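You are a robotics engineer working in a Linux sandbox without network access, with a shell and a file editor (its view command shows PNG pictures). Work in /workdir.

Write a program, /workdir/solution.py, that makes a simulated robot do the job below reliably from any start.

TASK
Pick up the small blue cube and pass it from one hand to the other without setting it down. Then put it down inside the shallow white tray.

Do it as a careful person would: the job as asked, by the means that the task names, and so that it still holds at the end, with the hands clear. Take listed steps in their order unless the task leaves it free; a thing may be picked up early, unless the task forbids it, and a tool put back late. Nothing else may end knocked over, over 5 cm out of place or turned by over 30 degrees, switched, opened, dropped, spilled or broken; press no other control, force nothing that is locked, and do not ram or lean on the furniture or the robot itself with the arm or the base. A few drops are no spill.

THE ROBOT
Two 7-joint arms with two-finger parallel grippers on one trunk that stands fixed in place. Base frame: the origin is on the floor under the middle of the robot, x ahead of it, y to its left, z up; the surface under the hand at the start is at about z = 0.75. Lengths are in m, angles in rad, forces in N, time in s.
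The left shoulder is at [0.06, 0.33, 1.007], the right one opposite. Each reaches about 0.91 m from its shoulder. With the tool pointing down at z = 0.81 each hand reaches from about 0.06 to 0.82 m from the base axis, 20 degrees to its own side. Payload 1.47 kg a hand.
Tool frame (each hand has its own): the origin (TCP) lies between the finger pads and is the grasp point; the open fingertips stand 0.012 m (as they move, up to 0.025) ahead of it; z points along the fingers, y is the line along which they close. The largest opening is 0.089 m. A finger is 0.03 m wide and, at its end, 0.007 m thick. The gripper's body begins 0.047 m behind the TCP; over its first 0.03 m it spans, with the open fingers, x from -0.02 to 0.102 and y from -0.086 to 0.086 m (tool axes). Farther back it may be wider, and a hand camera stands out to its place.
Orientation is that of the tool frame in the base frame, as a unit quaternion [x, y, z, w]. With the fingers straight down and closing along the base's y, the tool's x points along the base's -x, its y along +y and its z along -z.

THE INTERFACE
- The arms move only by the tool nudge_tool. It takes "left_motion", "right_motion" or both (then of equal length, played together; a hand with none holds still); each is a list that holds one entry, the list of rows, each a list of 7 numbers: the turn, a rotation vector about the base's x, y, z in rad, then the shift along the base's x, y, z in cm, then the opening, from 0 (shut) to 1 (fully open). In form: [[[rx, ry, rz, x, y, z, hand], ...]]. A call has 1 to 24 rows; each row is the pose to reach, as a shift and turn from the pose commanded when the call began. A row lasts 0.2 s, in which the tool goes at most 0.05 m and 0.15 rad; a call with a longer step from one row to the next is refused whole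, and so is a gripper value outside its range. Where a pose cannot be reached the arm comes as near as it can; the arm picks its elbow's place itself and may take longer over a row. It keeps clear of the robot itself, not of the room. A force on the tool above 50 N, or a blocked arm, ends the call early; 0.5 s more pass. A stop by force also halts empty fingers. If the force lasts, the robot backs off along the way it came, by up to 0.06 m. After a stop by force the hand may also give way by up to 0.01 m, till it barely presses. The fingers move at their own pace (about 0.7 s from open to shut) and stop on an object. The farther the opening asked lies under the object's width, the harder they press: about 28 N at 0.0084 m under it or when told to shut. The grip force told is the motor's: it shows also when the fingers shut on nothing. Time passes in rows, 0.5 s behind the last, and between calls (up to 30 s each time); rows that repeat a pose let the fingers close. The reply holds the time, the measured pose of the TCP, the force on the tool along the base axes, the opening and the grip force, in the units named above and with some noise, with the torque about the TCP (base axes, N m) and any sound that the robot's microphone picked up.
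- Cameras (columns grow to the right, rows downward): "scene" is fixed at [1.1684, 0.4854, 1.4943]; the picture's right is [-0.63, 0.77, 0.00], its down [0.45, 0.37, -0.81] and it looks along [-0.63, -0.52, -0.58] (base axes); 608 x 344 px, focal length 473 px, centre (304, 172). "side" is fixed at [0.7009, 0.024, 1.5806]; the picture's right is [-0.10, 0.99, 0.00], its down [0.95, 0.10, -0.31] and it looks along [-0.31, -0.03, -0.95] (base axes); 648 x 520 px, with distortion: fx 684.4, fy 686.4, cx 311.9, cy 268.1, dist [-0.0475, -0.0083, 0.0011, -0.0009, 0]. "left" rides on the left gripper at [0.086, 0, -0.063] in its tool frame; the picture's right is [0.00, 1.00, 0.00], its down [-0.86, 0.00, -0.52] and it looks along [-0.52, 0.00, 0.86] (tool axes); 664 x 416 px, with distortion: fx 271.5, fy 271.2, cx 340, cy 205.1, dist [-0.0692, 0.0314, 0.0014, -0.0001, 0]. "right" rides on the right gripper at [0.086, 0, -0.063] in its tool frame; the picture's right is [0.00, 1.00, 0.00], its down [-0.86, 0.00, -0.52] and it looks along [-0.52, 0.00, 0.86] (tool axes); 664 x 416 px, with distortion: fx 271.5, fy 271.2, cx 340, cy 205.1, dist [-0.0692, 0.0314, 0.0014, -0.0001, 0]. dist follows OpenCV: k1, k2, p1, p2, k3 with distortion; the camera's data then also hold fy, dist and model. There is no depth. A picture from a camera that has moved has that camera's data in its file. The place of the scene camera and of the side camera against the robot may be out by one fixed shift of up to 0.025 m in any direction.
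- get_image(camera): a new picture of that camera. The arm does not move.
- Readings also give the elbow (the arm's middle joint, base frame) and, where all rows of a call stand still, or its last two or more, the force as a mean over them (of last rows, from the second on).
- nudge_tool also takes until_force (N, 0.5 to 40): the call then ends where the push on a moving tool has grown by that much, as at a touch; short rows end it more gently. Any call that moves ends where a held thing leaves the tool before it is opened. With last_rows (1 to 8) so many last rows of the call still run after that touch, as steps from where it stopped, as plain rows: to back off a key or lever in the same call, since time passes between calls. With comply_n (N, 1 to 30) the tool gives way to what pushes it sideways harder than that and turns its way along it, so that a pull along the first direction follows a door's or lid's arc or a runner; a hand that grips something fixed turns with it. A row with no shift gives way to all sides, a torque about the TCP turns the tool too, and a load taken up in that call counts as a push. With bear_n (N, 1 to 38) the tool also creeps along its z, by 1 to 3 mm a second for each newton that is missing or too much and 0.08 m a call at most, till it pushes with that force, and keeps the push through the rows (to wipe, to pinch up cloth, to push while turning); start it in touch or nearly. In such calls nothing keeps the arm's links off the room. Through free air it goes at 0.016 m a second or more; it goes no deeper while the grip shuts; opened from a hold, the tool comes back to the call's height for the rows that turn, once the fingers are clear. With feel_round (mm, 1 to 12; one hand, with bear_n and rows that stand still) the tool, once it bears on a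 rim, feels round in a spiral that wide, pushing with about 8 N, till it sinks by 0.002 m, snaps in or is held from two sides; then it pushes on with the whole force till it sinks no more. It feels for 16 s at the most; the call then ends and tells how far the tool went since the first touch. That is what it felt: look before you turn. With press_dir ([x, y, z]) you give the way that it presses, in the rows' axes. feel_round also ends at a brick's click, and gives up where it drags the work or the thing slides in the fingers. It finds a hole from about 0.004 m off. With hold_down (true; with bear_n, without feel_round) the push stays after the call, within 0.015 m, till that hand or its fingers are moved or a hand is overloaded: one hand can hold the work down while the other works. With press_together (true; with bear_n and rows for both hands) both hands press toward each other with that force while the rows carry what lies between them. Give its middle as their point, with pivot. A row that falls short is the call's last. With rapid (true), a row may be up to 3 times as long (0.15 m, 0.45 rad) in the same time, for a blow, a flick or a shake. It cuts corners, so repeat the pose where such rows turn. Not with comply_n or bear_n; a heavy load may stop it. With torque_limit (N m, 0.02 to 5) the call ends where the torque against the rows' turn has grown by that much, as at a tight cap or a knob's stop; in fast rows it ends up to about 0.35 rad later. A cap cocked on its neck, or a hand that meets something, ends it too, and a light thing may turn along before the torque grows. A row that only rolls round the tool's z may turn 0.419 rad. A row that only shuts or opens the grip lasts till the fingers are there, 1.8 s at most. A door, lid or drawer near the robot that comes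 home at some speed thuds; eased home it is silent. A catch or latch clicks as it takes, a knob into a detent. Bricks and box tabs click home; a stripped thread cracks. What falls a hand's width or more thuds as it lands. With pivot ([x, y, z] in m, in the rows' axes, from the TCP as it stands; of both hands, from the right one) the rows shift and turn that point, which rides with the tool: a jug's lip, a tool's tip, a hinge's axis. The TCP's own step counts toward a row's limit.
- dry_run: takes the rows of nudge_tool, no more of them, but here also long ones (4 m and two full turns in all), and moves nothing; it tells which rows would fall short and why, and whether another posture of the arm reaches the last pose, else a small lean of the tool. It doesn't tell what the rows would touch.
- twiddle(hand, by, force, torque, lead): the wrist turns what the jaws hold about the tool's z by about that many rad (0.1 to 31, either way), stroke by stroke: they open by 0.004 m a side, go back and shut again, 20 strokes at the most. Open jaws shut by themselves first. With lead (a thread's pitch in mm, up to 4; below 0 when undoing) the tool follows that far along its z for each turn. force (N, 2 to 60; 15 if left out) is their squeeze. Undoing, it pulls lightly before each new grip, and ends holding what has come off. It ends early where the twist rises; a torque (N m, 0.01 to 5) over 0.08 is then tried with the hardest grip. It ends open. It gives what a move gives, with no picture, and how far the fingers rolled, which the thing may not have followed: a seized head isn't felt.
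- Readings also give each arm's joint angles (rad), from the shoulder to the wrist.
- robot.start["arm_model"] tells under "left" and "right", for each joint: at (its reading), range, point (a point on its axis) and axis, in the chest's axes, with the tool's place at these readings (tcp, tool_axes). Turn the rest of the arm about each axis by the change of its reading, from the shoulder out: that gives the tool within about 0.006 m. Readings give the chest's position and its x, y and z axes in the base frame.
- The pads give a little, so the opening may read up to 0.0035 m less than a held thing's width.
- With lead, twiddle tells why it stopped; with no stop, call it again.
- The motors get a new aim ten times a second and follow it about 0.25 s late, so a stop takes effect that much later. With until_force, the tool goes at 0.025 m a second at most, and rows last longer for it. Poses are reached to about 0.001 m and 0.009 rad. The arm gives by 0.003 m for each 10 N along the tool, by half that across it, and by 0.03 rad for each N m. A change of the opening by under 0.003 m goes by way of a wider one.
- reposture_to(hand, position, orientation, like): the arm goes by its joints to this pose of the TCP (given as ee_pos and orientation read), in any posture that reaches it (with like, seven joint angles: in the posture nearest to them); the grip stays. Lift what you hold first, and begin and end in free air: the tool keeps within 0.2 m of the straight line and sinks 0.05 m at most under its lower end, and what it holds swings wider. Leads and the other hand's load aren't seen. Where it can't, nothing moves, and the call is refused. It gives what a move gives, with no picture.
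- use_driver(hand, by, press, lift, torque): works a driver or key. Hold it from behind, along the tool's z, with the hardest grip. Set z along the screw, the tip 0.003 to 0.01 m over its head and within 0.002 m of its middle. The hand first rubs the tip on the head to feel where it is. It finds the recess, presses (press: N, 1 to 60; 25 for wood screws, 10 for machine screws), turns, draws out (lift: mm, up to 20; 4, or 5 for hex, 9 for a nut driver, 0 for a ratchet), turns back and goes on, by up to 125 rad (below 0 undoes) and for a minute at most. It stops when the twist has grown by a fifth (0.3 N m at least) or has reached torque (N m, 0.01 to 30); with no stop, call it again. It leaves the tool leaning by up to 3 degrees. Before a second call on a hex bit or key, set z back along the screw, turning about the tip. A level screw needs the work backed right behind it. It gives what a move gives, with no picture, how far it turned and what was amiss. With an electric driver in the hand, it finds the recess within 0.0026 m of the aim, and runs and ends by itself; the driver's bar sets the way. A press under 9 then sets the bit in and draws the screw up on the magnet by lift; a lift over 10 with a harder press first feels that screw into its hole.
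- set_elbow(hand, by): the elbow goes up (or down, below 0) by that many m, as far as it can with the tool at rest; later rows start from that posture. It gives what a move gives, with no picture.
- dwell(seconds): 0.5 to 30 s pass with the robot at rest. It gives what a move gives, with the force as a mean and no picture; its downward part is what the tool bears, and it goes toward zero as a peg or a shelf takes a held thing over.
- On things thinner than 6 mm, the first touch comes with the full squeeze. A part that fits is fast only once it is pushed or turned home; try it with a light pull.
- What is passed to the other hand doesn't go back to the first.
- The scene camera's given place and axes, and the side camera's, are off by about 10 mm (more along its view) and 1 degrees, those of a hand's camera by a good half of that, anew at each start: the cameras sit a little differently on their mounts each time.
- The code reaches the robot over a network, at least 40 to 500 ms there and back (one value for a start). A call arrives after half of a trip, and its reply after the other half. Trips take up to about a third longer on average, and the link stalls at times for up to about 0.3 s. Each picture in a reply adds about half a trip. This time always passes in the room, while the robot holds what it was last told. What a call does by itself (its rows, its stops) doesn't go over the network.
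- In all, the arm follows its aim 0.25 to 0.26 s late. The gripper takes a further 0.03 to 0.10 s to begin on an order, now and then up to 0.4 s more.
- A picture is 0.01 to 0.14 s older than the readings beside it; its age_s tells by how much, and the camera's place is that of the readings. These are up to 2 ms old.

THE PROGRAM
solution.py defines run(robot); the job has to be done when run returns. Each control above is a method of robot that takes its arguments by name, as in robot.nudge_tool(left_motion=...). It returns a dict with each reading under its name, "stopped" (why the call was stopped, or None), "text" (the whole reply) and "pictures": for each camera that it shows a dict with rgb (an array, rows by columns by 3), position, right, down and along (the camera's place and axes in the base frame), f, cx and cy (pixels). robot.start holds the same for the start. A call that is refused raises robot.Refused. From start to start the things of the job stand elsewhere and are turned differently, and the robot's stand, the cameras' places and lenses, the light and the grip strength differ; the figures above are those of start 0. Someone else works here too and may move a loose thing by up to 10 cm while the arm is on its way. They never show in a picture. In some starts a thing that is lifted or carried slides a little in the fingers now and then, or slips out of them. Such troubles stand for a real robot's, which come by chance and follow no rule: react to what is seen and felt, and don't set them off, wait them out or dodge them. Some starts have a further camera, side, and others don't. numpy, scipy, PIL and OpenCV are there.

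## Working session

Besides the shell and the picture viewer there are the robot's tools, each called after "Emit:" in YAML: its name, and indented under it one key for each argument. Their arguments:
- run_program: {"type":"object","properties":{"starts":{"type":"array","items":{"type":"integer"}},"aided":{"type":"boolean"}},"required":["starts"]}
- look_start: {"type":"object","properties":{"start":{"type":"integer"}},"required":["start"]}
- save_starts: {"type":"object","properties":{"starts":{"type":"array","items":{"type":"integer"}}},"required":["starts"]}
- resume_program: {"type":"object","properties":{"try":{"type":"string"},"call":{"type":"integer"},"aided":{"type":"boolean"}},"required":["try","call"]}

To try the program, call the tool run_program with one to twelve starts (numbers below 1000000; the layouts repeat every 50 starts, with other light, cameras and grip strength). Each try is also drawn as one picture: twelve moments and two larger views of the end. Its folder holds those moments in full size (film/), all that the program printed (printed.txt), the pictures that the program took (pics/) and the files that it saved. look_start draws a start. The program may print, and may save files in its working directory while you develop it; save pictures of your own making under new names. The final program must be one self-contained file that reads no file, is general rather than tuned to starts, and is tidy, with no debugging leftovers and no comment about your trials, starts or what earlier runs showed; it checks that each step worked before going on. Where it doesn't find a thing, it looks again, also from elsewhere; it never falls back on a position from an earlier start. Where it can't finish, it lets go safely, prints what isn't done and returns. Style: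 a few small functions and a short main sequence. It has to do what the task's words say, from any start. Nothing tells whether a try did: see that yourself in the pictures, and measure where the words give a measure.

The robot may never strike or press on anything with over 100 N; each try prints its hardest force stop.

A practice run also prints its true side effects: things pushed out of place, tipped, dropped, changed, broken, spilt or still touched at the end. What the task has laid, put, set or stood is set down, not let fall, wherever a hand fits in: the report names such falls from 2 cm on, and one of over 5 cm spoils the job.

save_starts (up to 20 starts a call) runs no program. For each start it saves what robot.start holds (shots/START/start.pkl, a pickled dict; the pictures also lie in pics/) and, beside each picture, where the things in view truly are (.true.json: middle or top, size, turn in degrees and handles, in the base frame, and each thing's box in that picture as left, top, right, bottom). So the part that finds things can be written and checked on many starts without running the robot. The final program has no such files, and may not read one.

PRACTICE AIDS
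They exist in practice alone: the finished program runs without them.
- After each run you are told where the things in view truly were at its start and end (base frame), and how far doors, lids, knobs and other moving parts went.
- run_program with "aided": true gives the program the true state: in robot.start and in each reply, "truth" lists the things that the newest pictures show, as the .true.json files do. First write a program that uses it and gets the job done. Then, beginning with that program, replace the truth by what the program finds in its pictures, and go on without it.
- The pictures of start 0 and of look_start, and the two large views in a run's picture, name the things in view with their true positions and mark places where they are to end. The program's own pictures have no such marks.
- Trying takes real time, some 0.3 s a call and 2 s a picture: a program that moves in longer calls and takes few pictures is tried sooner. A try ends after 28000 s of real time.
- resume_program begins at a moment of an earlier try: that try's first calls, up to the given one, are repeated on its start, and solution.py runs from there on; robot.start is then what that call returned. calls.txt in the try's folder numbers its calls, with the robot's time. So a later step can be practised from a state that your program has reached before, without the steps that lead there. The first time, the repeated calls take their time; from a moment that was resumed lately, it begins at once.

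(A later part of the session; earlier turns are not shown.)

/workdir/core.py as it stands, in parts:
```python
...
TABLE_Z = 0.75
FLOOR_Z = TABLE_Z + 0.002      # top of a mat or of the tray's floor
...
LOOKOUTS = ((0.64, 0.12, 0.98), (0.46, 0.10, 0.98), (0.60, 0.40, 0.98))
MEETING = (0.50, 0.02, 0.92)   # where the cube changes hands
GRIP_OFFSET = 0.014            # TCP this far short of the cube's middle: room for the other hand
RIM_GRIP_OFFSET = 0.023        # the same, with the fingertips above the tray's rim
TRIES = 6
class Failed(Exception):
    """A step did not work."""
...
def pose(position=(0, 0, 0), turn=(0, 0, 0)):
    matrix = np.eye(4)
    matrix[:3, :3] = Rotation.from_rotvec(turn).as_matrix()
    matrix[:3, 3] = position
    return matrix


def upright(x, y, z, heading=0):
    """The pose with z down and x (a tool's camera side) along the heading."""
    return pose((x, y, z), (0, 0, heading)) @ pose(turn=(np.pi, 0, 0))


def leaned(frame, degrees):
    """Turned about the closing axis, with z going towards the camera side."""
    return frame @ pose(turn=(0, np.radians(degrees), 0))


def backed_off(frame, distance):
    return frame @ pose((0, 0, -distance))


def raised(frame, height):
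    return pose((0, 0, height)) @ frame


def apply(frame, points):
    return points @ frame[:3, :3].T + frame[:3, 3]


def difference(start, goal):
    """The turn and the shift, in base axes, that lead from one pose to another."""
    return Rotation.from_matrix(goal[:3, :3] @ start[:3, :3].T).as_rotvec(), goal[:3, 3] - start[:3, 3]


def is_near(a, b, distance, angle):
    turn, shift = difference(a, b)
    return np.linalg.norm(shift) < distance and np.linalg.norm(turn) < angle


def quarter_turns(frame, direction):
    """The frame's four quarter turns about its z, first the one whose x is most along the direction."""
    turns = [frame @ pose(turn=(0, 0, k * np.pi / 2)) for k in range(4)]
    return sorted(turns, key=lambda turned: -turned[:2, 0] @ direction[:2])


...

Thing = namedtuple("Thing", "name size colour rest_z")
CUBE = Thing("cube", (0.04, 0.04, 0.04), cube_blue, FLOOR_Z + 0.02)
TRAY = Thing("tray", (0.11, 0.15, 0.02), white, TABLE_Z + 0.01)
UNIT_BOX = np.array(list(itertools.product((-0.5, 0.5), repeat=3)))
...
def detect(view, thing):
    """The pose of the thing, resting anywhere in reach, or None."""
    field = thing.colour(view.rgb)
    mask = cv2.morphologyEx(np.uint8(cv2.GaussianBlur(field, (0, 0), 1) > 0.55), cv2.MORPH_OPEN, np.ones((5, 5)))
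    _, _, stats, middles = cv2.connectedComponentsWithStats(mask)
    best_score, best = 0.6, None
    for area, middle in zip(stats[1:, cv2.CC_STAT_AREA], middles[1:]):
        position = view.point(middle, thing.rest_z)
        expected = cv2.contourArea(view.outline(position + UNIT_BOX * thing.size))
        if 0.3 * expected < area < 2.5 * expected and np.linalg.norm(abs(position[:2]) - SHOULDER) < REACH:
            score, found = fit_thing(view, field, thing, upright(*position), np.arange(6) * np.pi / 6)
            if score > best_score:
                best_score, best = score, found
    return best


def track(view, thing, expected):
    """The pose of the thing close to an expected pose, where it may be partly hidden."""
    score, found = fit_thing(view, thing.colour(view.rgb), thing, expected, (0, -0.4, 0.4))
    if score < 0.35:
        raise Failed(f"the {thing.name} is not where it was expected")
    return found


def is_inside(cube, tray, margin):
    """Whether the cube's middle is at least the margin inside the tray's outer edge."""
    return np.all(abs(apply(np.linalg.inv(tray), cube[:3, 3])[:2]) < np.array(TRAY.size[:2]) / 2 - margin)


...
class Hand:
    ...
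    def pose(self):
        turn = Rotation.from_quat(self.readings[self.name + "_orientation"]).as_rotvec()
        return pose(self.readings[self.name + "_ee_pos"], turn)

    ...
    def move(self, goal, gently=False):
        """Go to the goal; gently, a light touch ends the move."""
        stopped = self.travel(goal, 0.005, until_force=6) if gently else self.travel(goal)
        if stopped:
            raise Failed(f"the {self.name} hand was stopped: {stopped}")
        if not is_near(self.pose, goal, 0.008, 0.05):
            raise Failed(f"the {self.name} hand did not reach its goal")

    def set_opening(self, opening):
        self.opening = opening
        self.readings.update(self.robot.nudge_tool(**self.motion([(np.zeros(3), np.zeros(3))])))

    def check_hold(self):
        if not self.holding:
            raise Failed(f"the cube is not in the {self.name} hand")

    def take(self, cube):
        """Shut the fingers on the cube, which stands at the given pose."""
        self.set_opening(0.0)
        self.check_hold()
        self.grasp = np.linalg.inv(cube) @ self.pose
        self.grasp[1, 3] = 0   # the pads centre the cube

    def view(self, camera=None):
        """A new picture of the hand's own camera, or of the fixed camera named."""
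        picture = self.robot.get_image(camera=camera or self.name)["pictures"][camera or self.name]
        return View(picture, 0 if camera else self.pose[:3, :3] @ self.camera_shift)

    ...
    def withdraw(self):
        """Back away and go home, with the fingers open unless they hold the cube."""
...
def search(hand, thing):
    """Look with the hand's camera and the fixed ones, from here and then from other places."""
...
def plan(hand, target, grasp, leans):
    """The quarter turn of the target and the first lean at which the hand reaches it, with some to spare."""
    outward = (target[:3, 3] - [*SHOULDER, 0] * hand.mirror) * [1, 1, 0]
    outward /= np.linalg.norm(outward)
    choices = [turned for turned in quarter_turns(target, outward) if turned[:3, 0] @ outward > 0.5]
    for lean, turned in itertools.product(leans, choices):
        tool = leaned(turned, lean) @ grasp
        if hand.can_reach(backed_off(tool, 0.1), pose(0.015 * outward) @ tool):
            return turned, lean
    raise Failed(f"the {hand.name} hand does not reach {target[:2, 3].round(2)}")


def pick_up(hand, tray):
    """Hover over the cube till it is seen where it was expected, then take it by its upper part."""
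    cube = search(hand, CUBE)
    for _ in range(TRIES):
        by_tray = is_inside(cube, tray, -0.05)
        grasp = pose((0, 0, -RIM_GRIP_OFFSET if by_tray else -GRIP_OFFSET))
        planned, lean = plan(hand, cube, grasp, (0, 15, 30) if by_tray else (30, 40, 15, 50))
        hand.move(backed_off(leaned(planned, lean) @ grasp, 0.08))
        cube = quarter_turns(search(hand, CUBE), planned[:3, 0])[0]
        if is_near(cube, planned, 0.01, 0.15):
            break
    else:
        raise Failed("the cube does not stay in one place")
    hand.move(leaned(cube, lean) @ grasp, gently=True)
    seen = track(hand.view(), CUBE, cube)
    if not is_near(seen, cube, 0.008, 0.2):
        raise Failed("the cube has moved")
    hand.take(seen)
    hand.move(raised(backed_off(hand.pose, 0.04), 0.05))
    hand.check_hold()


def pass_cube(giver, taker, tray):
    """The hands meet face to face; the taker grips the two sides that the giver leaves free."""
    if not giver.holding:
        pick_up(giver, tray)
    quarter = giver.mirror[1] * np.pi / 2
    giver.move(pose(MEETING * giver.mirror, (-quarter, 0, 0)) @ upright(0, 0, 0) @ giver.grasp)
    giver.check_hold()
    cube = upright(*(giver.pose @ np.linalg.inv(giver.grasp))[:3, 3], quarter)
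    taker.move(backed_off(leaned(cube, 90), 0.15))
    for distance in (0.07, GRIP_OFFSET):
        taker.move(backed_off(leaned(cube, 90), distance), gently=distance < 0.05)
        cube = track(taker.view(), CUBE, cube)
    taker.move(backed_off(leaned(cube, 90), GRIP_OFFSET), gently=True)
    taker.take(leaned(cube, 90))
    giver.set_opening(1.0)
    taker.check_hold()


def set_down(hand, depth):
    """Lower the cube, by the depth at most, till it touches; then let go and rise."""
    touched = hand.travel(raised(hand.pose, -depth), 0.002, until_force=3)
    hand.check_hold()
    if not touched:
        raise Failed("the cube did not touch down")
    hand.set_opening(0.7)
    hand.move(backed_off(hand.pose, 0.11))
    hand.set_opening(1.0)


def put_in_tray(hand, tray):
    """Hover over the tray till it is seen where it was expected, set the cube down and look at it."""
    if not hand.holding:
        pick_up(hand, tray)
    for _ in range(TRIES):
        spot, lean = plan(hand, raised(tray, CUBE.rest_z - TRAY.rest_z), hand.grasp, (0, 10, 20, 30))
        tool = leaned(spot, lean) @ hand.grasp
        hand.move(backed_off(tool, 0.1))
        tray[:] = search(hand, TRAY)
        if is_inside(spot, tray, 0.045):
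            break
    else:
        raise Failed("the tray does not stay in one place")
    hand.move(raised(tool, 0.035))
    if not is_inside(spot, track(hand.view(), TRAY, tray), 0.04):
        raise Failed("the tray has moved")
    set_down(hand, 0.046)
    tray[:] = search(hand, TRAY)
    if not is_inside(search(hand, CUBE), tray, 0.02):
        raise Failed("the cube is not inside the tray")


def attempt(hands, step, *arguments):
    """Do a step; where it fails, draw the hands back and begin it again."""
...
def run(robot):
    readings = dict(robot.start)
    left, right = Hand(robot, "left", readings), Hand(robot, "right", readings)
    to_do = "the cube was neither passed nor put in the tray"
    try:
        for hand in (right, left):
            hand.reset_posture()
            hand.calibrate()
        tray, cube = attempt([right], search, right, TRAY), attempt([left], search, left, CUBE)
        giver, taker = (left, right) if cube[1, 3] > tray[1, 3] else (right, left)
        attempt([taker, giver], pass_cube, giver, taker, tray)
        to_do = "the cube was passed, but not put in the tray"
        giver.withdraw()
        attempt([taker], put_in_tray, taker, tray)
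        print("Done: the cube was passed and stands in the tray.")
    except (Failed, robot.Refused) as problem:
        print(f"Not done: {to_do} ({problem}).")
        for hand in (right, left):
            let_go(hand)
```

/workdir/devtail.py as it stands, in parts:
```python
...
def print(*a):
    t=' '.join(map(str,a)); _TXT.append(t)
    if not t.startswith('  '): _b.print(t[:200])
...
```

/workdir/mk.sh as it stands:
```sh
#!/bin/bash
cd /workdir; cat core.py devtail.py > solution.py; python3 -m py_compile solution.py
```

```bash
cd /workdir; for s in 10 1 2 3 20 32; do echo == $s; grep -E 'calib|track|dry' runs/005_start$s/trace.txt | cut -c1-130 | sed 's/tilt [0-9A-Za-z]*//'; done; echo; cut -c1-125 runs/005_start3/trace.txt | grep -E ' t[0-9]|fit'
```

```text
== 10
   calib right [-2.1 -2.6  8.5]
   calib left [-7.5 -0.  11.6]
   track cube [0.8225 0.2552 0.772 ] h-1 ERR [-0.5 -0.8 -1. ] 1  left score 0.98
   track cube [0.502  0.0218 0.9215] h93 ERR [-1.  -1.2  0.5] -15  right score 0.73
   track cube [0.5023 0.0226 0.9215] h93 ERR [-0.7 -0.4  0.5] -14  right score 0.77
   track tray [ 0.6682 -0.1403  0.76  ] h180 ERR [-1.8 -0.3  8. ] 4  right score 0.75
== 1
   calib right [-0.1 -3.3  0.7]
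   calib left [-2.   4.4  0.3]
   track cube [0.7184 0.1133 0.772 ] h20 ERR [ 0.4 -0.7  0. ] -1  left score 1.00
   track cube [0.4986 0.019  0.9199] h89 ERR [-0.4 -1.  -0.1] -1  right score 0.75
   track cube [0.4992 0.0189 0.9199] h91 ERR [ 0.2 -1.1 -0.1] 1  right score 0.76
   track tray [ 0.619  -0.0887  0.76  ] h0 ERR [-1.   1.3  8. ] 4  right score 0.76
== 2
   calib right [ 4.3  3.7 -0.6]
   calib left [-2.8  0.7  3.8]
   track cube [0.6689 0.2644 0.772 ] h-32 ERR [ 0.9 -0.6  0. ] 0  left score 0.95
   track cube [0.4998 0.0197 0.9196] h87 ERR [0.8 0.7 0.6] -3  right score 0.73
   track cube [0.4998 0.0191 0.9196] h88 ERR [0.8 1.1 0.6] -2  right score 0.74
   track tray [ 0.6194 -0.1406  0.76  ] h-0 ERR [-0.6 -0.6  8. ] 4  right score 0.77
== 3
   calib right [ 1.6  4.6 -0.5]
   calib left [-0.3 -2.4  0.4]
   track cube [0.7249 0.2494 0.772 ] h-1 ERR [-0.1  0.4 -1. ] 0  left score 1.00
   track cube [0.5029 0.0188 0.9191] h90 ERR [-0.1  1.8  0.1] -4  right score 0.70
   track cube [0.5022 0.0178 0.9191] h93 ERR [-0.8  0.8  0.1] -1  right score 0.73
   track tray [ 0.569  -0.0901  0.76  ] h-0 ERR [-1.  -0.1  8. ] 4  right score 0.70
== 20
   calib right [-2.   3.5 -6.5]
   calib left [-2.5 -1.3  0.8]
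   track cube [0.8281 0.1601 0.772 ] h4 ERR [-1.9  0.1 -1. ] 1  left score 0.94
   track cube [0.4996 0.0235 0.9204] h91 ERR [-0.4  1.5  0.4] -3  right score 0.76
   track cube [0.5001 0.0232 0.9204] h93 ERR [0.1 1.2 0.4] -1  right score 0.76
   track tray [ 0.6694 -0.1393  0.76  ] h-1 ERR [-0.6  0.7  8. ] 3  right score 0.74
== 32
   calib right [-6.5  5.5  7.9]
   calib left [ 5.5  1.5 -1. ]
   track cube [0.5835 0.3374 0.772 ] h-0 ERR [ 0.5 -0.6 -1. ] 1  left score 0.94
   track cube [0.4995 0.0175 0.9196] h87 ERR [ 0.5 -2.5 -0.4] -3  right score 0.71
   track cube [0.4988 0.018  0.9196] h90 ERR [-0.2 -1.  -0.4] -0  right score 0.73
   track tray [ 0.5682 -0.0896  0.76  ] h180 ERR [-1.8  0.4  8. ] 4  right score 0.70

   t3.6 repos r [0.5404, -0.3306, 0.9396] w0.089 F[0.4, -0.3, -0.3] q[0.1, -0.1, -0.1, 2.3, -0.0, 0.7, 0.0] 
   t7.6 repos l [0.5399, 0.3305, 0.9397] w0.0889 F[0.3, -0.9, 0.1] q[0.0, -0.1, -0.0, 2.3, -0.0, 0.7, 0.0] 
   fit tray [ 0.5687 -0.0727  0.76  ] h2 ERR [-1.3 17.3  8. ] 6 tilt None side score 0.84
   fit cube [0.7235 0.2633 0.772 ] h-90 ERR [-1.5 14.3 -1. ] 1 tilt 3 side score 0.98
   fit cube [0.7235 0.2634 0.772 ] h-0 ERR [-1.5 14.4 -1. ] 1 tilt 3 side score 0.99
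   t13.0 nudge l [0.6778, 0.2628, 0.8554] w0.0889 F[0.7, -0.5, 1.2] q[0.2, 0.4, -0.1, 2.1, -0.2, 0.1, 0.3] 
   fit cube [0.7244 0.2486 0.772 ] h-0 ERR [-0.6 -0.4 -1. ] 1 tilt 3 left score 0.99
   fit cube [0.6092 0.4472 0.772 ] h-18 ERR [-115.8  198.2   -1. ] -17 tilt 3 left score 0.15
   t14.7 nudge l [0.6754, 0.249, 0.8527] w0.0889 F[-0.2, -0.6, -0.1] q[0.2, 0.4, -0.1, 2.1, -0.2, 0.1, 0.3] 
   fit cube [0.7247 0.2494 0.772 ] h-2 ERR [-0.3  0.4 -1. ] -1 tilt 3 left score 1.00
   fit cube [0.6124 0.4424 0.772 ] h-75 ERR [-112.6  193.4   -1. ] 16 tilt 3 left score 0.15
   t19.4 nudge l [0.7183, 0.249, 0.7838] w0.0889 F[0.0, -0.3, -0.7] q[0.2, 0.7, -0.1, 1.9, -0.2, 0.1, 0.3] 
   t21.5 nudge l [0.718, 0.249, 0.7835] w0.04 F[-0.1, -0.3, -0.8] q[0.2, 0.7, -0.1, 1.9, -0.2, 0.1, 0.3] 
   t22.9 nudge l [0.696, 0.2513, 0.8668] w0.04 F[-1.0, 0.2, -1.0] q[0.2, 0.4, -0.0, 2.0, -0.2, 0.2, 0.3] 
   t26.3 nudge l [0.4961, 0.0293, 0.919] w0.04 F[0.6, 0.3, -0.8] q[-1.1, 1.9, 1.4, 2.6, 0.0, -0.5, -0.4] 
   t30.4 nudge r [0.5026, -0.1334, 0.9187] w0.089 F[0.4, -0.4, -0.1] q[0.3, 0.5, -0.5, 2.2, 1.6, 1.8, -2.6] 
   t31.6 nudge r [0.5018, -0.0492, 0.9203] w0.089 F[-0.4, -0.1, 0.1] q[0.4, 0.5, -0.4, 2.2, 1.7, 1.7, -2.6] 
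   t34.9 nudge r [0.5048, 0.0042, 0.9175] w0.089 F[0.4, -0.6, -0.1] q[0.5, 0.5, -0.3, 2.2, 1.8, 1.6, -2.6] 
   t36.1 nudge r [0.5023, 0.0039, 0.9198] w0.089 F[-0.4, -0.1, 0.3] q[0.5, 0.5, -0.3, 2.1, 1.8, 1.6, -2.6] 
   t37.9 nudge r [0.5027, 0.0038, 0.9197] w0.0404 F[2.8, 0.0, 1.3] q[0.5, 0.5, -0.3, 2.1, 1.8, 1.6, -2.6] 
   t39.1 nudge l [0.4956, 0.0294, 0.9189] w0.0886 F[-0.8, 0.4, 0.6] q[-1.1, 1.9, 1.4, 2.6, 0.0, -0.6, -0.4] 
   t40.8 nudge l [0.454, 0.099, 0.9196] w0.0886 F[-0.3, 0.6, -1.0] q[-1.5, 1.8, 1.3, 2.9, 0.0, -0.4, -0.4] 
   t44.2 nudge l [0.5423, 0.3313, 0.9416] w0.0886 F[-0.3, 1.1, 0.3] q[-2.1, 0.2, 2.1, 2.3, -0.2, 0.7, 0.2] 
   t48.6 nudge r [0.5679, -0.076, 0.8858] w0.0401 F[-0.2, -0.4, 0.2] q[1.0, 0.5, -0.6, 1.7, 0.3, 1.0, 0.2] 
   fit tray [ 0.57   -0.0901  0.76  ] h-0 ERR [-0.  -0.1  8. ] 4 tilt None right score 0.72
   t51.0 nudge r [0.5704, -0.072, 0.8209] w0.0401 F[0.7, -0.3, 0.7] q[1.0, 0.6, -0.6, 1.8, 0.4, 0.9, 0.2] 
   t56.0 nudge r [0.5706, -0.0708, 0.7873] w0.0401 F[0.4, 0.1, 1.2] q[1.0, 0.7, -0.6, 1.8, 0.5, 0.8, 0.1] stopped in row 20 (
   t57.2 nudge r [0.5706, -0.0709, 0.7873] w0.062 F[0.1, 0.6, -0.7] q[1.0, 0.7, -0.6, 1.8, 0.5, 0.8, 0.1] 
   t58.8 nudge r [0.5701, -0.0722, 0.8988] w0.062 F[0.3, 0.2, -0.2] q[1.0, 0.5, -0.6, 1.7, 0.3, 1.1, 0.2] 
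   t60.1 nudge r [0.5701, -0.0726, 0.8985] w0.089 F[0.5, -0.3, 0.6] q[1.0, 0.5, -0.6, 1.7, 0.3, 1.1, 0.2] 
   fit tray [ 0.5699 -0.0899  0.76  ] h0 ERR [-0.1  0.1  8. ] 4 tilt None right score 0.85
   fit cube [ 0.5698 -0.0714  0.772 ] h-87 ERR [-0.2 -0.4 -2. ] -0 tilt 180 right score 1.00
```

```bash
cd /workdir; cat > clear.py <<'E'
import pickle,sys,glob,numpy as np
from scipy.spatial.transform import Rotation as R
AM=pickle.load(open('shots/1/start.pkl','rb'))['arm_model']
def fk(h,q):
    m=AM[h]; P=np.array(m['point']+[m['tcp']]); A=np.array(m['axis'])
    for i in range(7):
        r=R.from_rotvec(A[i]*(q[i]-m['at'][i])); P[i+1:]=r.apply(P[i+1:]-P[i])+P[i]
        if i<6: A[i+1:]=r.apply(A[i+1:])
    return P+[0,0,1.007]
if __name__=='__main__':
  for f in sys.argv[1:]:
    L=[e['read'] for e in pickle.load(open(f+'/log.pkl','rb')) if e['kind']=='move']
    o=f.split('/')[-1]
    for h in ('left','right'):
        Q=np.array([r[h+'_joint angles'] for r in L[2:]]); P=np.array([fk(h,q) for q in Q]); rg=np.array(AM[h]['range'])
        k=np.unravel_index(P[:,2:7,2].argmin(),(len(P),5)); mg=np.minimum(Q-rg[:,0],rg[:,1]-Q).min(0)
        o+=f' | {h[0]} low j{k[1]+3} {np.round(P[k[0],k[1]+2],2)} margin j{mg.argmin()+1} {mg.min():.2f}'
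    both=[r for r in L if max(r['left_width'],r['right_width'])<0.05]
    print(o,'F',[round(float(np.linalg.norm(r['right_ft_force'])),1) for r in both])
E
python3 clear.py runs/005_*; grep -E ' t[0-9]|dry' runs/005_start10/trace.txt | cut -c1-125 | sed -n '2,12p'; ls runs/005_start10/film
```

```text
005_start1 | l low j5 [0.3  0.3  0.85] margin j5 -0.00 | r low j7 [ 0.5  -0.14  0.92] margin j7 0.40 F [2.6]
005_start10 | l low j4 [0.22 0.54 0.88] margin j2 0.06 | r low j7 [ 0.51 -0.14  0.92] margin j7 0.42 F [1.6]
005_start2 | l low j7 [0.6  0.31 0.91] margin j4 0.41 | r low j7 [ 0.5  -0.2   0.92] margin j7 0.40 F [0.6]
005_start20 | l low j7 [0.75 0.15 0.91] margin j2 0.29 | r low j7 [ 0.51 -0.14  0.92] margin j7 0.41 F [0.7]
005_start3 | l low j4 [0.23 0.55 0.9 ] margin j2 0.14 | r low j7 [ 0.5  -0.15  0.92] margin j7 0.41 F [3.1]
005_start32 | l low j7 [0.5  0.34 0.91] margin j4 0.40 | r low j7 [ 0.5  -0.28  0.92] margin j7 0.41 F [1.0]
   t7.8 repos l [0.5406, 0.3297, 0.94] w0.0886 F[0.0, 0.8, -0.3] q[-0.0, -0.1, 0.0, 2.3, 0.0, 0.7, -0.0] 
   t15.9 nudge l [0.7856, 0.2666, 0.8546] w0.0886 F[-0.2, 0.1, 0.0] q[0.1, 0.7, 0.0, 1.6, -0.1, 0.3, 0.1] 
   t17.7 nudge l [0.7743, 0.2573, 0.8529] w0.0886 F[-0.9, 0.0, -0.4] q[0.1, 0.7, -0.0, 1.6, -0.1, 0.3, 0.2] 
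   t22.6 nudge l [0.8152, 0.2575, 0.784] w0.0886 F[0.1, -0.7, -0.3] q[0.1, 0.9, -0.0, 1.4, -0.1, 0.3, 0.2] 
   t25.0 nudge l [0.8153, 0.2575, 0.7841] w0.0402 F[-0.1, -0.2, 0.1] q[0.1, 0.9, 0.0, 1.4, -0.1, 0.3, 0.2] 
   t26.5 nudge l [0.7957, 0.2569, 0.8677] w0.0402 F[0.3, -0.1, 0.0] q[0.1, 0.7, 0.0, 1.5, -0.1, 0.4, 0.1] 
   t30.1 nudge l [0.4947, 0.0343, 0.9215] w0.0402 F[-0.2, -0.4, -0.5] q[-1.1, 2.0, 1.4, 2.7, 0.2, -0.6, -0.6] 
   t34.3 nudge r [0.5022, -0.1283, 0.9233] w0.089 F[0.3, -0.1, -1.0] q[0.2, 0.5, -0.3, 2.2, 1.6, 1.8, -2.6] 
   t35.6 nudge r [0.5017, -0.0467, 0.9211] w0.089 F[-0.1, -0.1, 0.7] q[0.3, 0.5, -0.2, 2.2, 1.7, 1.6, -2.6] 
   t39.0 nudge r [0.5024, 0.0081, 0.9196] w0.089 F[-0.5, -0.6, 0.1] q[0.4, 0.5, -0.2, 2.1, 1.8, 1.6, -2.6] 
   t40.5 nudge r [0.5034, 0.0081, 0.9216] w0.089 F[0.5, 0.6, -0.2] q[0.4, 0.5, -0.2, 2.1, 1.8, 1.6, -2.6] 
00_0s.png
01_8s.png
02_13s.png
03_23s.png
04_30s.png
05_36s.png
06_42s.png
07_49s.png
08_55s.png
09_63s.png
10_69s.png
11_69s.png
```

View /workdir/runs/005_start10/film.png

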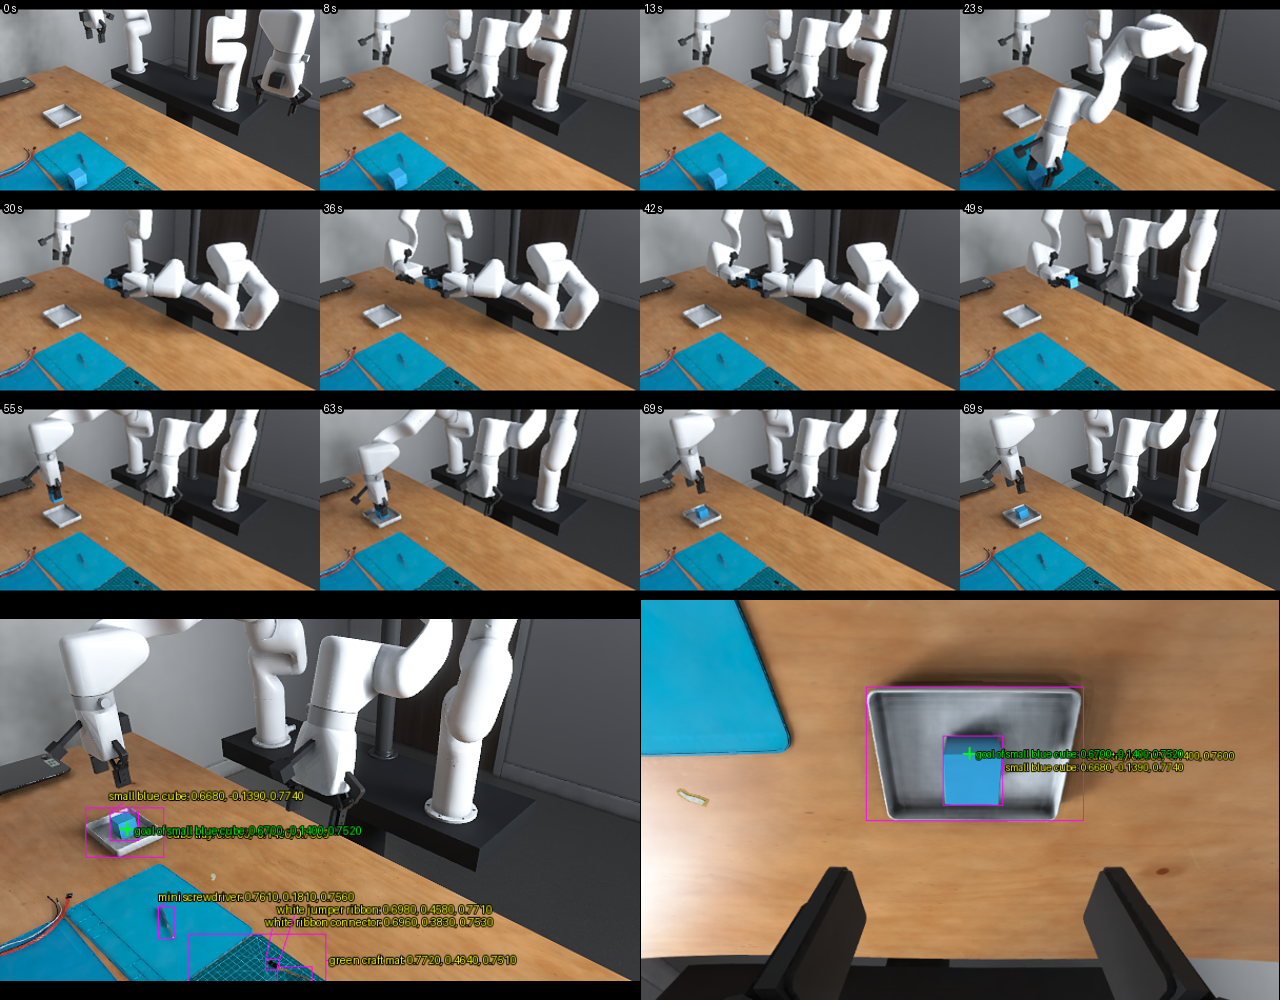

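```bash
cd /workdir; cat > ik.py <<'E'
from clear import *
from scipy.optimize import least_squares
import core as C
def fkT(h,q):
    m=AM[h]; P=np.array(m['point']+[m['tcp']]); A=np.array(m['axis']); T=np.array(m['tool_axes'])
    for i in range(7):
        r=R.from_rotvec(A[i]*(q[i]-m['at'][i])); P[i+1:]=r.apply(P[i+1:]-P[i])+P[i]; T=r.apply(T)
        if i<6: A[i+1:]=r.apply(A[i+1:])
    M=np.eye(4); M[:3,:3]=T.T; M[:3,3]=P[-1]+[0,0,1.007]; u,_,v=np.linalg.svd(M[:3,:3]); M[:3,:3]=u@v
    return M
def ik(h,G,like):
    def f(q):
        t,s=C.difference(fkT(h,q),G); return np.r_[t*30,s*100,(q-like)*0.3]
    return least_squares(f,like).x
if __name__=='__main__':
  np.set_printoptions(precision=2,suppress=True,linewidth=160)
  for lean in (0,15,30,40,50):
    G=C.pose(C.MEETING,(-np.pi/2,0,0))@C.leaned(C.upright(0,0,0),lean)@C.pose((0,0,-0.014))
    for like in ([0.3,0.4,-0.3,2.3,1.6,1.4,-1.0],[0.3,0.4,-0.3,2.3,-1.6,1.4,1.0]):
        q=ik('left',G,np.array(like)); P=fk('left',q)
        print(lean,q,'elbow',P[3],'wrist',P[4],'err',np.linalg.norm(C.difference(fkT('left',q),G)[1]).round(4))
E
python3 ik.py
```

```text
0 [ 0.3   0.45 -0.2   2.2   1.72  1.58 -1.06] elbow [0.23 0.29 1.25] wrist [0.46 0.28 0.99] err 0.0
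0 [ 1.94 -2.11 -1.72  2.25 -0.88  0.57  0.42] elbow [0.2  0.54 0.85] wrist [0.43 0.28 0.89] err 0.0001
15 [ 0.37  0.31 -0.19  2.41  2.01  1.44 -1.16] elbow [0.19 0.29 1.27] wrist [0.4  0.26 0.99] err 0.0
15 [ 1.92 -2.   -1.9   2.38 -1.32  0.15  0.8 ] elbow [0.2  0.56 0.87] wrist [0.38 0.26 0.87] err 0.0001
30 [ 0.45  0.2  -0.14  2.57  2.38  1.31 -1.29] elbow [0.16 0.29 1.28] wrist [0.35 0.24 0.99] err 0.0
30 [ 1.99  1.77 -1.27  2.64 -2.77  1.72  0.04] elbow [-0.01  0.05  0.93] wrist [0.3  0.21 0.92] err 0.0001
40 [ 0.51  0.15 -0.09  2.63  2.67  1.26 -1.4 ] elbow [0.15 0.29 1.29] wrist [0.32 0.21 0.99] err 0.0
40 [ 2.13  1.59 -1.29  2.67 -2.86  1.44 -0.12] elbow [-0.05  0.05  0.99] wrist [0.27 0.17 0.93] err 0.0001
50 [ 0.57  0.12 -0.02  2.67  2.98  1.23 -1.51] elbow [0.14 0.28 1.29] wrist [0.3  0.18 1.  ] err 0.0001
50 [ 2.22  1.4  -1.32  2.65 -2.87  1.14 -0.29] elbow [-0.08  0.07  1.04] wrist [0.25 0.13 0.94] err 0.0001
```

```bash
cd /workdir; python3 - <<'E'
s=open('core.py').read()
def rep(a,b):
    global s
    assert s.count(a)==1,(s.count(a),a)
    s=s.replace(a,b)
rep('''Thing = namedtuple("Thing", "name size colour rest_z")
CUBE = Thing("cube", (0.04, 0.04, 0.04), cube_blue, FLOOR_Z + 0.02)
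TRAY = Thing("tray", (0.11, 0.15, 0.02), white, TABLE_Z + 0.01)''','''Thing = namedtuple("Thing", "name size colour rest_z least_score")
CUBE = Thing("cube", (0.04, 0.04, 0.04), cube_blue, FLOOR_Z + 0.02, 0.55)
TRAY = Thing("tray", (0.11, 0.15, 0.02), white, TABLE_Z + 0.01, 0.7)''')
rep("best_score, best = 0.6, None","best_score, best = thing.least_score, None")
rep('''MEETING = (0.50, 0.02, 0.92)   # where the cube changes hands
''','''WAYPOINT = (0.56, 0.16, 0.92)  # passing here upright keeps the giver's elbow up
MEETING = (0.50, 0.02, 0.92)   # where the cube changes hands
''')
a=s.index('def pick_up'); b=s.index('def set_down')
s=s[:a]+'''def pick_up(hand, tray):
    """Hover over the cube till it is seen where it was expected, then take it by its upper part."""
    cube = search(hand, CUBE)
    for _ in range(TRIES):
        by_tray = is_inside(cube, tray, -0.05)
        grasp = pose((0, 0, -RIM_GRIP_OFFSET if by_tray else -GRIP_OFFSET))
        planned, lean = plan(hand, cube, grasp, (0, 15, 30) if by_tray else (30, 40, 15, 50))
        hand.move(backed_off(leaned(planned, lean) @ grasp, 0.08))
        cube = quarter_turns(search(hand, CUBE), planned[:3, 0])[0]
        if is_near(cube, planned, 0.01, 0.15):
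            break
    else:
        raise Failed("the cube does not stay in one place")
    hand.move(leaned(cube, lean) @ grasp, gently=True)
    seen = track(hand.view(), CUBE, cube)
    if not is_near(seen, cube, 0.008, 0.2):
        raise Failed("the cube has moved")
    hand.take(seen)
    hand.move(raised(backed_off(hand.pose, 0.04), 0.05))
    hand.check_hold()


def offer(giver):
    """Hold the cube out sideways; returns its pose, with x pointing from its free end to the giver."""
    side = giver.mirror[1]
    lean = np.arctan2(giver.grasp[0, 2], giver.grasp[2, 2])   # the two hands share it
    sideways = pose(MEETING * giver.mirror, (0, 0, -side * lean / 2)) @ pose(turn=(-side * np.pi / 2, 0, 0))
    giver.move(upright(*WAYPOINT * giver.mirror))
    giver.move(sideways @ upright(0, 0, 0) @ giver.grasp)
    giver.check_hold()
    return upright(*(giver.pose @ np.linalg.inv(giver.grasp))[:3, 3], side * (np.pi - lean) / 2)


def pass_cube(giver, taker, tray):
    """The hands meet face to face; the taker grips the two sides that the giver leaves free."""
    if not giver.holding:
        pick_up(giver, tray)
    cube = offer(giver)
    taker.move(backed_off(leaned(cube, 90), 0.15))
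    for distance in (0.07, GRIP_OFFSET):
        taker.move(backed_off(leaned(cube, 90), distance), gently=distance < 0.05)
        cube = track(taker.view(), CUBE, cube)
    taker.move(backed_off(leaned(cube, 90), GRIP_OFFSET), gently=True)
    giver.check_hold()
    taker.take(leaned(cube, 90))
    giver.set_opening(1.0)
    taker.check_hold()


'''+s[b:]
rep('''        hand.move(backed_off(tool, 0.1))
        tray[:] = search(hand, TRAY)
        if is_inside(spot, tray, 0.045):
            break''','''        hand.move(backed_off(tool, 0.135))
        planned, tray = tray, search(hand, TRAY)
        if is_near(quarter_turns(tray, planned[:3, 0])[0], planned, 0.008, 0.15):
            break''')
rep('''    if not hand.holding:
        pick_up(hand, tray)
    for _ in range(TRIES):
        spot''','''    if not hand.holding:
        tray = search(hand, TRAY)
        pick_up(hand, tray)
    for _ in range(TRIES):
        spot''')
rep('''    tray[:] = search(hand, TRAY)
    if not is_inside(search(hand, CUBE), tray, 0.02):''','''    if not is_inside(search(hand, CUBE), search(hand, TRAY), 0.02):''')
rep("backed_off(tool, 0.1), pose","backed_off(tool, 0.135), pose")
rep('''        attempt([taker, giver], pass_cube''','''        taker.withdraw()
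        attempt([taker, giver], pass_cube''')
open('core.py','w').write(s)
E
./mk.sh
```

```text
(no output)
```

Emit:
run_program:
  starts: [4,5,6,7,8,9,11,14]
  aided: true

```text
start 4: the program ran to its end; ended at 67 s after 42 calls; force stops 0; side effects: none; picture: runs/006_start4/film.png
truly, at the start (base frame, m): small blue cube middle [0.713, 0.07, 0.772], turned 130.0 degrees; cube tray top [0.62, -0.14, 0.752], turned -94.0 degrees; cube tray middle [0.62, -0.14, 0.76], turned -90.0 degrees; small cube middle [0.83, -0.375, 0.77], turned -82.0 degrees; small cube middle [0.845, -0.445, 0.77], turned -104.0 degrees; parts scale middle [0.675, -0.615, 0.759], turned -90.0 degrees; mini screwdriver middle [0.71, 0.181, 0.756], turned -106.0 degrees; small cube middle [0.91, -0.39, 0.77], turned -59.0 degrees; near silicone mat middle [0.718, 0.163, 0.752], turned -88.0 degrees; parts scale tare button middle [0.589, -0.67, 0.769], slid to -0.0 (shut 0.0, open 0.002); white ribbon connector middle [0.646, 0.384, 0.753], turned -85.0 degrees; four-way jumper plug middle [0.795, -0.02, 0.751], turned -121.0 degrees; jumper pin middle [0.823, -0.039, 0.751], turned -86.0 degrees; small cube middle [0.925, -0.465, 0.77], turned -87.0 degrees; jumper pin middle [0.816, -0.024, 0.751], turned -101.0 degrees
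truly, at the end (base frame, m): small blue cube middle [0.619, -0.143, 0.774], turned 91.0 degrees; cube tray top [0.62, -0.14, 0.752], turned -94.0 degrees; cube tray middle [0.62, -0.14, 0.76], turned -90.0 degrees; white ribbon connector middle [0.646, 0.384, 0.753], turned -85.0 degrees; white jumper ribbon middle [0.648, 0.459, 0.771]; purple jumper ribbon middle [0.676, 0.472, 0.774]; four-way jumper plug middle [0.795, -0.02, 0.751], turned -121.0 degrees; jumper pin middle [0.823, -0.039, 0.751], turned -86.0 degrees; jumper pin middle [0.816, -0.024, 0.751], turned -101.0 degrees; navy ribbon plug middle [0.653, 0.511, 0.768], turned -89.0 degrees; purple ribbon connector middle [0.716, 0.443, 0.753], turned -8.0 degrees; white ribbon plug middle [0.671, 0.509, 0.768], turned -89.0 degrees; wired breadboard middle [0.691, 0.488, 0.756], turned -89.0 degrees; short capacitor middle [0.692, 0.503, 0.768], turned -89.0 degrees; purple ribbon plug middle [0.685, 0.511, 0.768], turned -89.0 degrees; green craft mat middle [0.722, 0.464, 0.751], turned -89.0 degrees
truly, parts that move: parts scale tare button slides from 0 (shut) to 2 (open) mm: -0 at the start, -0 to -0 on the way, -0 at the end
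Done: the cube was passed and stands in the tray.
cpu 5.1

start 5: the program ran to its end; ended at 62 s after 37 calls; force stops 0; side effects: none; picture: runs/006_start5/film.png
truly, at the start (base frame, m): small blue cube middle [0.608, 0.247, 0.772], turned 85.0 degrees; cube tray top [0.57, -0.14, 0.752], turned -94.0 degrees; cube tray middle [0.57, -0.14, 0.76], turned -90.0 degrees; mini screwdriver middle [0.66, 0.181, 0.756], turned -106.0 degrees; near silicone mat middle [0.668, 0.163, 0.752], turned -88.0 degrees; white ribbon connector middle [0.596, 0.384, 0.753], turned -85.0 degrees; four-way jumper plug middle [0.745, -0.02, 0.751], turned -121.0 degrees; jumper pin middle [0.773, -0.039, 0.751], turned -86.0 degrees; white jumper ribbon middle [0.598, 0.459, 0.771]; purple jumper ribbon middle [0.626, 0.472, 0.774]
truly, at the end (base frame, m): small blue cube middle [0.566, -0.137, 0.774], turned -180.0 degrees; cube tray top [0.57, -0.14, 0.752], turned -94.0 degrees; cube tray middle [0.57, -0.14, 0.76], turned -90.0 degrees; white ribbon connector middle [0.596, 0.384, 0.753], turned -85.0 degrees; white jumper ribbon middle [0.598, 0.459, 0.771]; purple jumper ribbon middle [0.626, 0.472, 0.774]; purple ribbon connector middle [0.666, 0.443, 0.753], turned -8.0 degrees; wired breadboard middle [0.641, 0.488, 0.756], turned -89.0 degrees; rainbow jumper ribbon middle [0.696, 0.467, 0.778]; short capacitor middle [0.642, 0.503, 0.768], turned -89.0 degrees; four-way jumper plug middle [0.745, -0.02, 0.751], turned -121.0 degrees; green craft mat middle [0.672, 0.464, 0.751], turned -89.0 degrees; navy jumper ribbon middle [0.68, 0.509, 0.792]; medium capacitor middle [0.652, 0.511, 0.769], turned -89.0 degrees; violet jumper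 ribbon middle [0.693, 0.494, 0.784]; mini screwdriver middle [0.66, 0.181, 0.756], turned -106.0 degrees
truly, parts that move: parts scale tare button slides from 0 (shut) to 2 (open) mm: -0 at the start, -0 to -0 on the way, -0 at the end
Done: the cube was passed and stands in the tray.
cpu 4.5

start 6: the program ran to its end; ended at 58 s after 37 calls; force stops 0; side effects: none; picture: runs/006_start6/film.png
truly, at the start (base frame, m): small blue cube middle [0.64, 0.213, 0.772], turned -84.0 degrees; cube tray top [0.62, -0.19, 0.752], turned -94.0 degrees; cube tray middle [0.62, -0.19, 0.76], turned -90.0 degrees; white ribbon connector middle [0.646, 0.333, 0.753], turned -85.0 degrees; white jumper ribbon middle [0.648, 0.408, 0.771]; mini screwdriver middle [0.711, 0.131, 0.756], turned -106.0 degrees
truly, at the end (base frame, m): small blue cube middle [0.623, -0.187, 0.774], turned 1.0 degrees; cube tray top [0.62, -0.19, 0.752], turned -94.0 degrees; cube tray middle [0.62, -0.19, 0.76], turned -90.0 degrees; white ribbon connector middle [0.646, 0.333, 0.753], turned -85.0 degrees; white jumper ribbon middle [0.648, 0.408, 0.771]; purple jumper ribbon middle [0.676, 0.422, 0.774]; four-way jumper plug middle [0.795, -0.07, 0.751], turned -121.0 degrees; purple ribbon connector middle [0.716, 0.393, 0.753], turned -8.0 degrees; jumper pin middle [0.823, -0.089, 0.751], turned -86.0 degrees; jumper pin middle [0.816, -0.074, 0.751], turned -101.0 degrees; rainbow jumper ribbon middle [0.746, 0.416, 0.778]; green craft mat middle [0.722, 0.414, 0.751], turned -89.0 degrees; violet jumper ribbon middle [0.743, 0.444, 0.784]; rainbow ribbon connector middle [0.778, 0.401, 0.753], turned 138.0 degrees; mini screwdriver middle [0.711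, 0.131, 0.756], turned -106.0 degrees; white jumper wire middle [0.871, -0.021, 0.753]
truly, parts that move: parts scale tare button slides from 0 (shut) to 2 (open) mm: -0 at the start, -0 to -0 on the way, -0 at the end; coarse current knob turns from 0 (shut) to 270 (open) degrees: 27 at the start, 27 to 27 on the way, 27 at the end
Done: the cube was passed and stands in the tray.
cpu 4.3

start 7: the program ran to its end; ended at 63 s after 42 calls; force stops 0; side effects: none; picture: runs/006_start7/film.png
truly, at the start (base frame, m): small blue cube middle [0.691, 0.033, 0.772], turned 76.0 degrees; cube tray top [0.62, -0.19, 0.752], turned -94.0 degrees; cube tray middle [0.62, -0.19, 0.76], turned -90.0 degrees; white ribbon connector middle [0.646, 0.333, 0.753], turned -85.0 degrees; mini screwdriver middle [0.711, 0.131, 0.756], turned -106.0 degrees; near silicone mat middle [0.718, 0.113, 0.752], turned -88.0 degrees; white jumper ribbon middle [0.648, 0.408, 0.771]; purple jumper ribbon middle [0.676, 0.422, 0.774]
truly, at the end (base frame, m): small blue cube middle [0.619, -0.19, 0.774], turned -180.0 degrees; cube tray top [0.62, -0.19, 0.752], turned -94.0 degrees; cube tray middle [0.62, -0.19, 0.76], turned -90.0 degrees; white jumper ribbon middle [0.648, 0.408, 0.771]; purple jumper ribbon middle [0.676, 0.422, 0.774]; four-way jumper plug middle [0.795, -0.07, 0.751], turned -121.0 degrees; short capacitor middle [0.692, 0.452, 0.768], turned -89.0 degrees; wired breadboard middle [0.691, 0.438, 0.756], turned -89.0 degrees; purple ribbon connector middle [0.716, 0.393, 0.753], turned -8.0 degrees; medium capacitor middle [0.702, 0.46, 0.769], turned -89.0 degrees; jumper pin middle [0.823, -0.089, 0.751], turned -86.0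 degrees; jumper pin middle [0.816, -0.074, 0.751], turned -101.0 degrees; grey jumper wire middle [0.714, 0.478, 0.792]; navy jumper ribbon middle [0.73, 0.459, 0.792]; green craft mat middle [0.722, 0.414, 0.751], turned -89.0 degrees; rainbow jumper ribbon middle [0.746, 0.416, 0.778]
truly, parts that move: parts scale tare button slides from 0 (shut) to 2 (open) mm: -0 at the start, -0 to -0 on the way, -0 at the end
Done: the cube was passed and stands in the tray.
cpu 5.1

start 8: the program ran to its end; ended at 90 s after 57 calls; force stops 0; side effects: none; picture: runs/006_start8/film.png
truly, at the start (base frame, m): small blue cube middle [0.641, 0.27, 0.772], turned 87.0 degrees; cube tray top [0.62, -0.09, 0.752], turned -94.0 degrees; cube tray middle [0.62, -0.09, 0.76], turned -90.0 degrees; mini screwdriver middle [0.71, 0.231, 0.756], turned -106.0 degrees; near silicone mat middle [0.718, 0.213, 0.752], turned -88.0 degrees; white ribbon connector middle [0.646, 0.434, 0.753], turned -85.0 degrees
truly, at the end (base frame, m): small blue cube middle [0.62, -0.091, 0.774], turned 179.0 degrees; cube tray top [0.62, -0.09, 0.752], turned -94.0 degrees; cube tray middle [0.62, -0.09, 0.76], turned -90.0 degrees; white ribbon connector middle [0.646, 0.434, 0.753], turned -85.0 degrees; four-way jumper plug middle [0.795, 0.03, 0.751], turned -121.0 degrees; white jumper ribbon middle [0.648, 0.509, 0.771]; mini screwdriver middle [0.71, 0.231, 0.756], turned -106.0 degrees; jumper pin middle [0.823, 0.011, 0.751], turned -86.0 degrees; jumper pin middle [0.816, 0.026, 0.751], turned -101.0 degrees; near silicone mat middle [0.718, 0.213, 0.752], turned -88.0 degrees; purple jumper ribbon middle [0.676, 0.522, 0.774]; purple ribbon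 connector middle [0.716, 0.493, 0.753], turned -8.0 degrees; wired breadboard middle [0.691, 0.538, 0.756], turned -89.0 degrees; green craft mat middle [0.722, 0.514, 0.751], turned -89.0 degrees; rainbow jumper ribbon middle [0.746, 0.517, 0.778]; violet jumper ribbon middle [0.743, 0.544, 0.784]
truly, parts that move: parts scale tare button slides from 0 (shut) to 2 (open) mm: -0 at the start, -0 to -0 on the way, -0 at the end
Done: the cube was passed and stands in the tray.
cpu 12.1

start 9: the program ran to its end; ended at 63 s after 42 calls; force stops 0; side effects: none; picture: runs/006_start9/film.png
truly, at the start (base frame, m): small blue cube middle [0.7, 0.036, 0.772], turned -34.0 degrees; cube tray top [0.62, -0.19, 0.752], turned -94.0 degrees; cube tray middle [0.62, -0.19, 0.76], turned -90.0 degrees; white ribbon connector middle [0.646, 0.333, 0.753], turned -85.0 degrees; mini screwdriver middle [0.711, 0.131, 0.756], turned -106.0 degrees; white jumper ribbon middle [0.648, 0.408, 0.771]; near silicone mat middle [0.718, 0.113, 0.752], turned -88.0 degrees; purple jumper ribbon middle [0.676, 0.422, 0.774]; purple ribbon connector middle [0.716, 0.393, 0.753], turned -8.0 degrees; rainbow jumper ribbon middle [0.746, 0.416, 0.778]; violet ribbon plug middle [0.66, 0.456, 0.768], turned -89.0 degrees; navy ribbon plug middle [0.653, 0.461, 0.768], turned -89.0 degrees; wired breadboard middle [0.691, 0.438, 0.756], turned -89.0 degrees; white ribbon plug middle [0.671, 0.459, 0.768], turned -89.0 degrees; green craft mat middle [0.722, 0.414, 0.751], turned -89.0 degrees; short capacitor middle [0.692, 0.452, 0.768], turned -89.0 degrees
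truly, at the end (base frame, m): small blue cube middle [0.622, -0.189, 0.774], turned -91.0 degrees; cube tray top [0.62, -0.19, 0.752], turned -94.0 degrees; cube tray middle [0.62, -0.19, 0.76], turned -90.0 degrees; white ribbon connector middle [0.646, 0.333, 0.753], turned -85.0 degrees; white jumper ribbon middle [0.648, 0.408, 0.771]; purple jumper ribbon middle [0.676, 0.422, 0.774]; white ribbon plug middle [0.671, 0.459, 0.768], turned -89.0 degrees; four-way jumper plug middle [0.795, -0.07, 0.751], turned -121.0 degrees; short capacitor middle [0.692, 0.452, 0.768], turned -89.0 degrees; wired breadboard middle [0.691, 0.438, 0.756], turned -89.0 degrees; purple ribbon connector middle [0.716, 0.393, 0.753], turned -8.0 degrees; jumper pin middle [0.823, -0.089, 0.751], turned -86.0 degrees; medium capacitor middle [0.702, 0.46, 0.769], turned -89.0 degrees; jumper pin middle [0.816, -0.074, 0.751], turned -101.0 degrees; navy jumper ribbon middle [0.73, 0.459, 0.792]; green craft mat middle [0.722, 0.414, 0.751], turned -89.0 degrees
Done: the cube was passed and stands in the tray.
cpu 5.2

start 11: the program ran to its end; ended at 71 s after 46 calls; force stops 0; side effects: none; picture: runs/006_start11/film.png
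truly, at the start (base frame, m): small blue cube middle [0.719, 0.114, 0.773], turned 178.0 degrees; cube tray top [0.57, -0.14, 0.752], turned -94.0 degrees; cube tray middle [0.57, -0.14, 0.76], turned -90.0 degrees; mini screwdriver middle [0.661, 0.181, 0.756], turned -106.0 degrees; white ribbon connector middle [0.596, 0.383, 0.753], turned -85.0 degrees; near silicone mat middle [0.668, 0.163, 0.752], turned -88.0 degrees; white jumper ribbon middle [0.598, 0.458, 0.771]; purple jumper ribbon middle [0.626, 0.472, 0.774]; four-way jumper plug middle [0.745, -0.02, 0.751], turned -121.0 degrees
truly, at the end (base frame, m): small blue cube middle [0.569, -0.14, 0.774], turned 90.0 degrees; cube tray top [0.57, -0.14, 0.752], turned -94.0 degrees; cube tray middle [0.57, -0.14, 0.76], turned -90.0 degrees; white ribbon connector middle [0.596, 0.383, 0.753], turned -85.0 degrees; white jumper ribbon middle [0.598, 0.458, 0.771]; purple jumper ribbon middle [0.626, 0.472, 0.774]; purple ribbon connector middle [0.666, 0.443, 0.753], turned -8.0 degrees; four-way jumper plug middle [0.745, -0.02, 0.751], turned -121.0 degrees; rainbow jumper ribbon middle [0.696, 0.466, 0.778]; wired breadboard middle [0.641, 0.488, 0.756], turned -89.0 degrees; short capacitor middle [0.642, 0.502, 0.768], turned -89.0 degrees; green craft mat middle [0.672, 0.464, 0.751], turned -89.0 degrees; jumper pin middle [0.773, -0.039, 0.751], turned -86.0 degrees; jumper pin middle [0.766, -0.024, 0.751], turned -101.0 degrees; navy jumper ribbon middle [0.68, 0.509, 0.792]; mini screwdriver middle [0.661, 0.181, 0.756], turned -106.0 degrees
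truly, parts that move: parts scale tare button slides from 0 (shut) to 2 (open) mm: -0 at the start, -0 to -0 on the way, -0 at the end
Done: the cube was passed and stands in the tray.
cpu 6.6

start 14: the program ran to its end; ended at 67 s after 48 calls; force stops 0; side effects: none; picture: runs/006_start14/film.png
truly, at the start (base frame, m): small blue cube middle [0.828, 0.098, 0.773], turned 20.0 degrees; cube tray top [0.67, -0.19, 0.752], turned -94.0 degrees; cube tray middle [0.67, -0.19, 0.76], turned -90.0 degrees; white ribbon connector middle [0.696, 0.333, 0.753], turned -85.0 degrees; mini screwdriver middle [0.761, 0.131, 0.756], turned -106.0 degrees
truly, at the end (base frame, m): small blue cube middle [0.669, -0.192, 0.774], turned -90.0 degrees; cube tray top [0.67, -0.19, 0.752], turned -94.0 degrees; cube tray middle [0.67, -0.19, 0.76], turned -90.0 degrees; white ribbon connector middle [0.696, 0.333, 0.753], turned -85.0 degrees; white jumper ribbon middle [0.698, 0.408, 0.771]; four-way jumper plug middle [0.845, -0.07, 0.751], turned -121.0 degrees; purple jumper ribbon middle [0.726, 0.422, 0.774]; jumper pin middle [0.873, -0.089, 0.751], turned -86.0 degrees; purple ribbon plug middle [0.735, 0.461, 0.768], turned -89.0 degrees; short capacitor middle [0.742, 0.452, 0.768], turned -89.0 degrees; wired breadboard middle [0.741, 0.438, 0.756], turned -89.0 degrees; purple ribbon connector middle [0.766, 0.393, 0.753], turned -8.0 degrees; medium capacitor middle [0.752, 0.46, 0.769], turned -89.0 degrees; grey jumper wire middle [0.764, 0.478, 0.792]; navy jumper ribbon middle [0.78, 0.459, 0.792]; green craft mat middle [0.772, 0.414, 0.751], turned -89.0 degrees
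truly, parts that move: parts scale tare button slides from 0 (shut) to 2 (open) mm: -0 at the start, -0 to -0 on the way, -0 at the end
Done: the cube was passed and stands in the tray.
cpu 6.8
```

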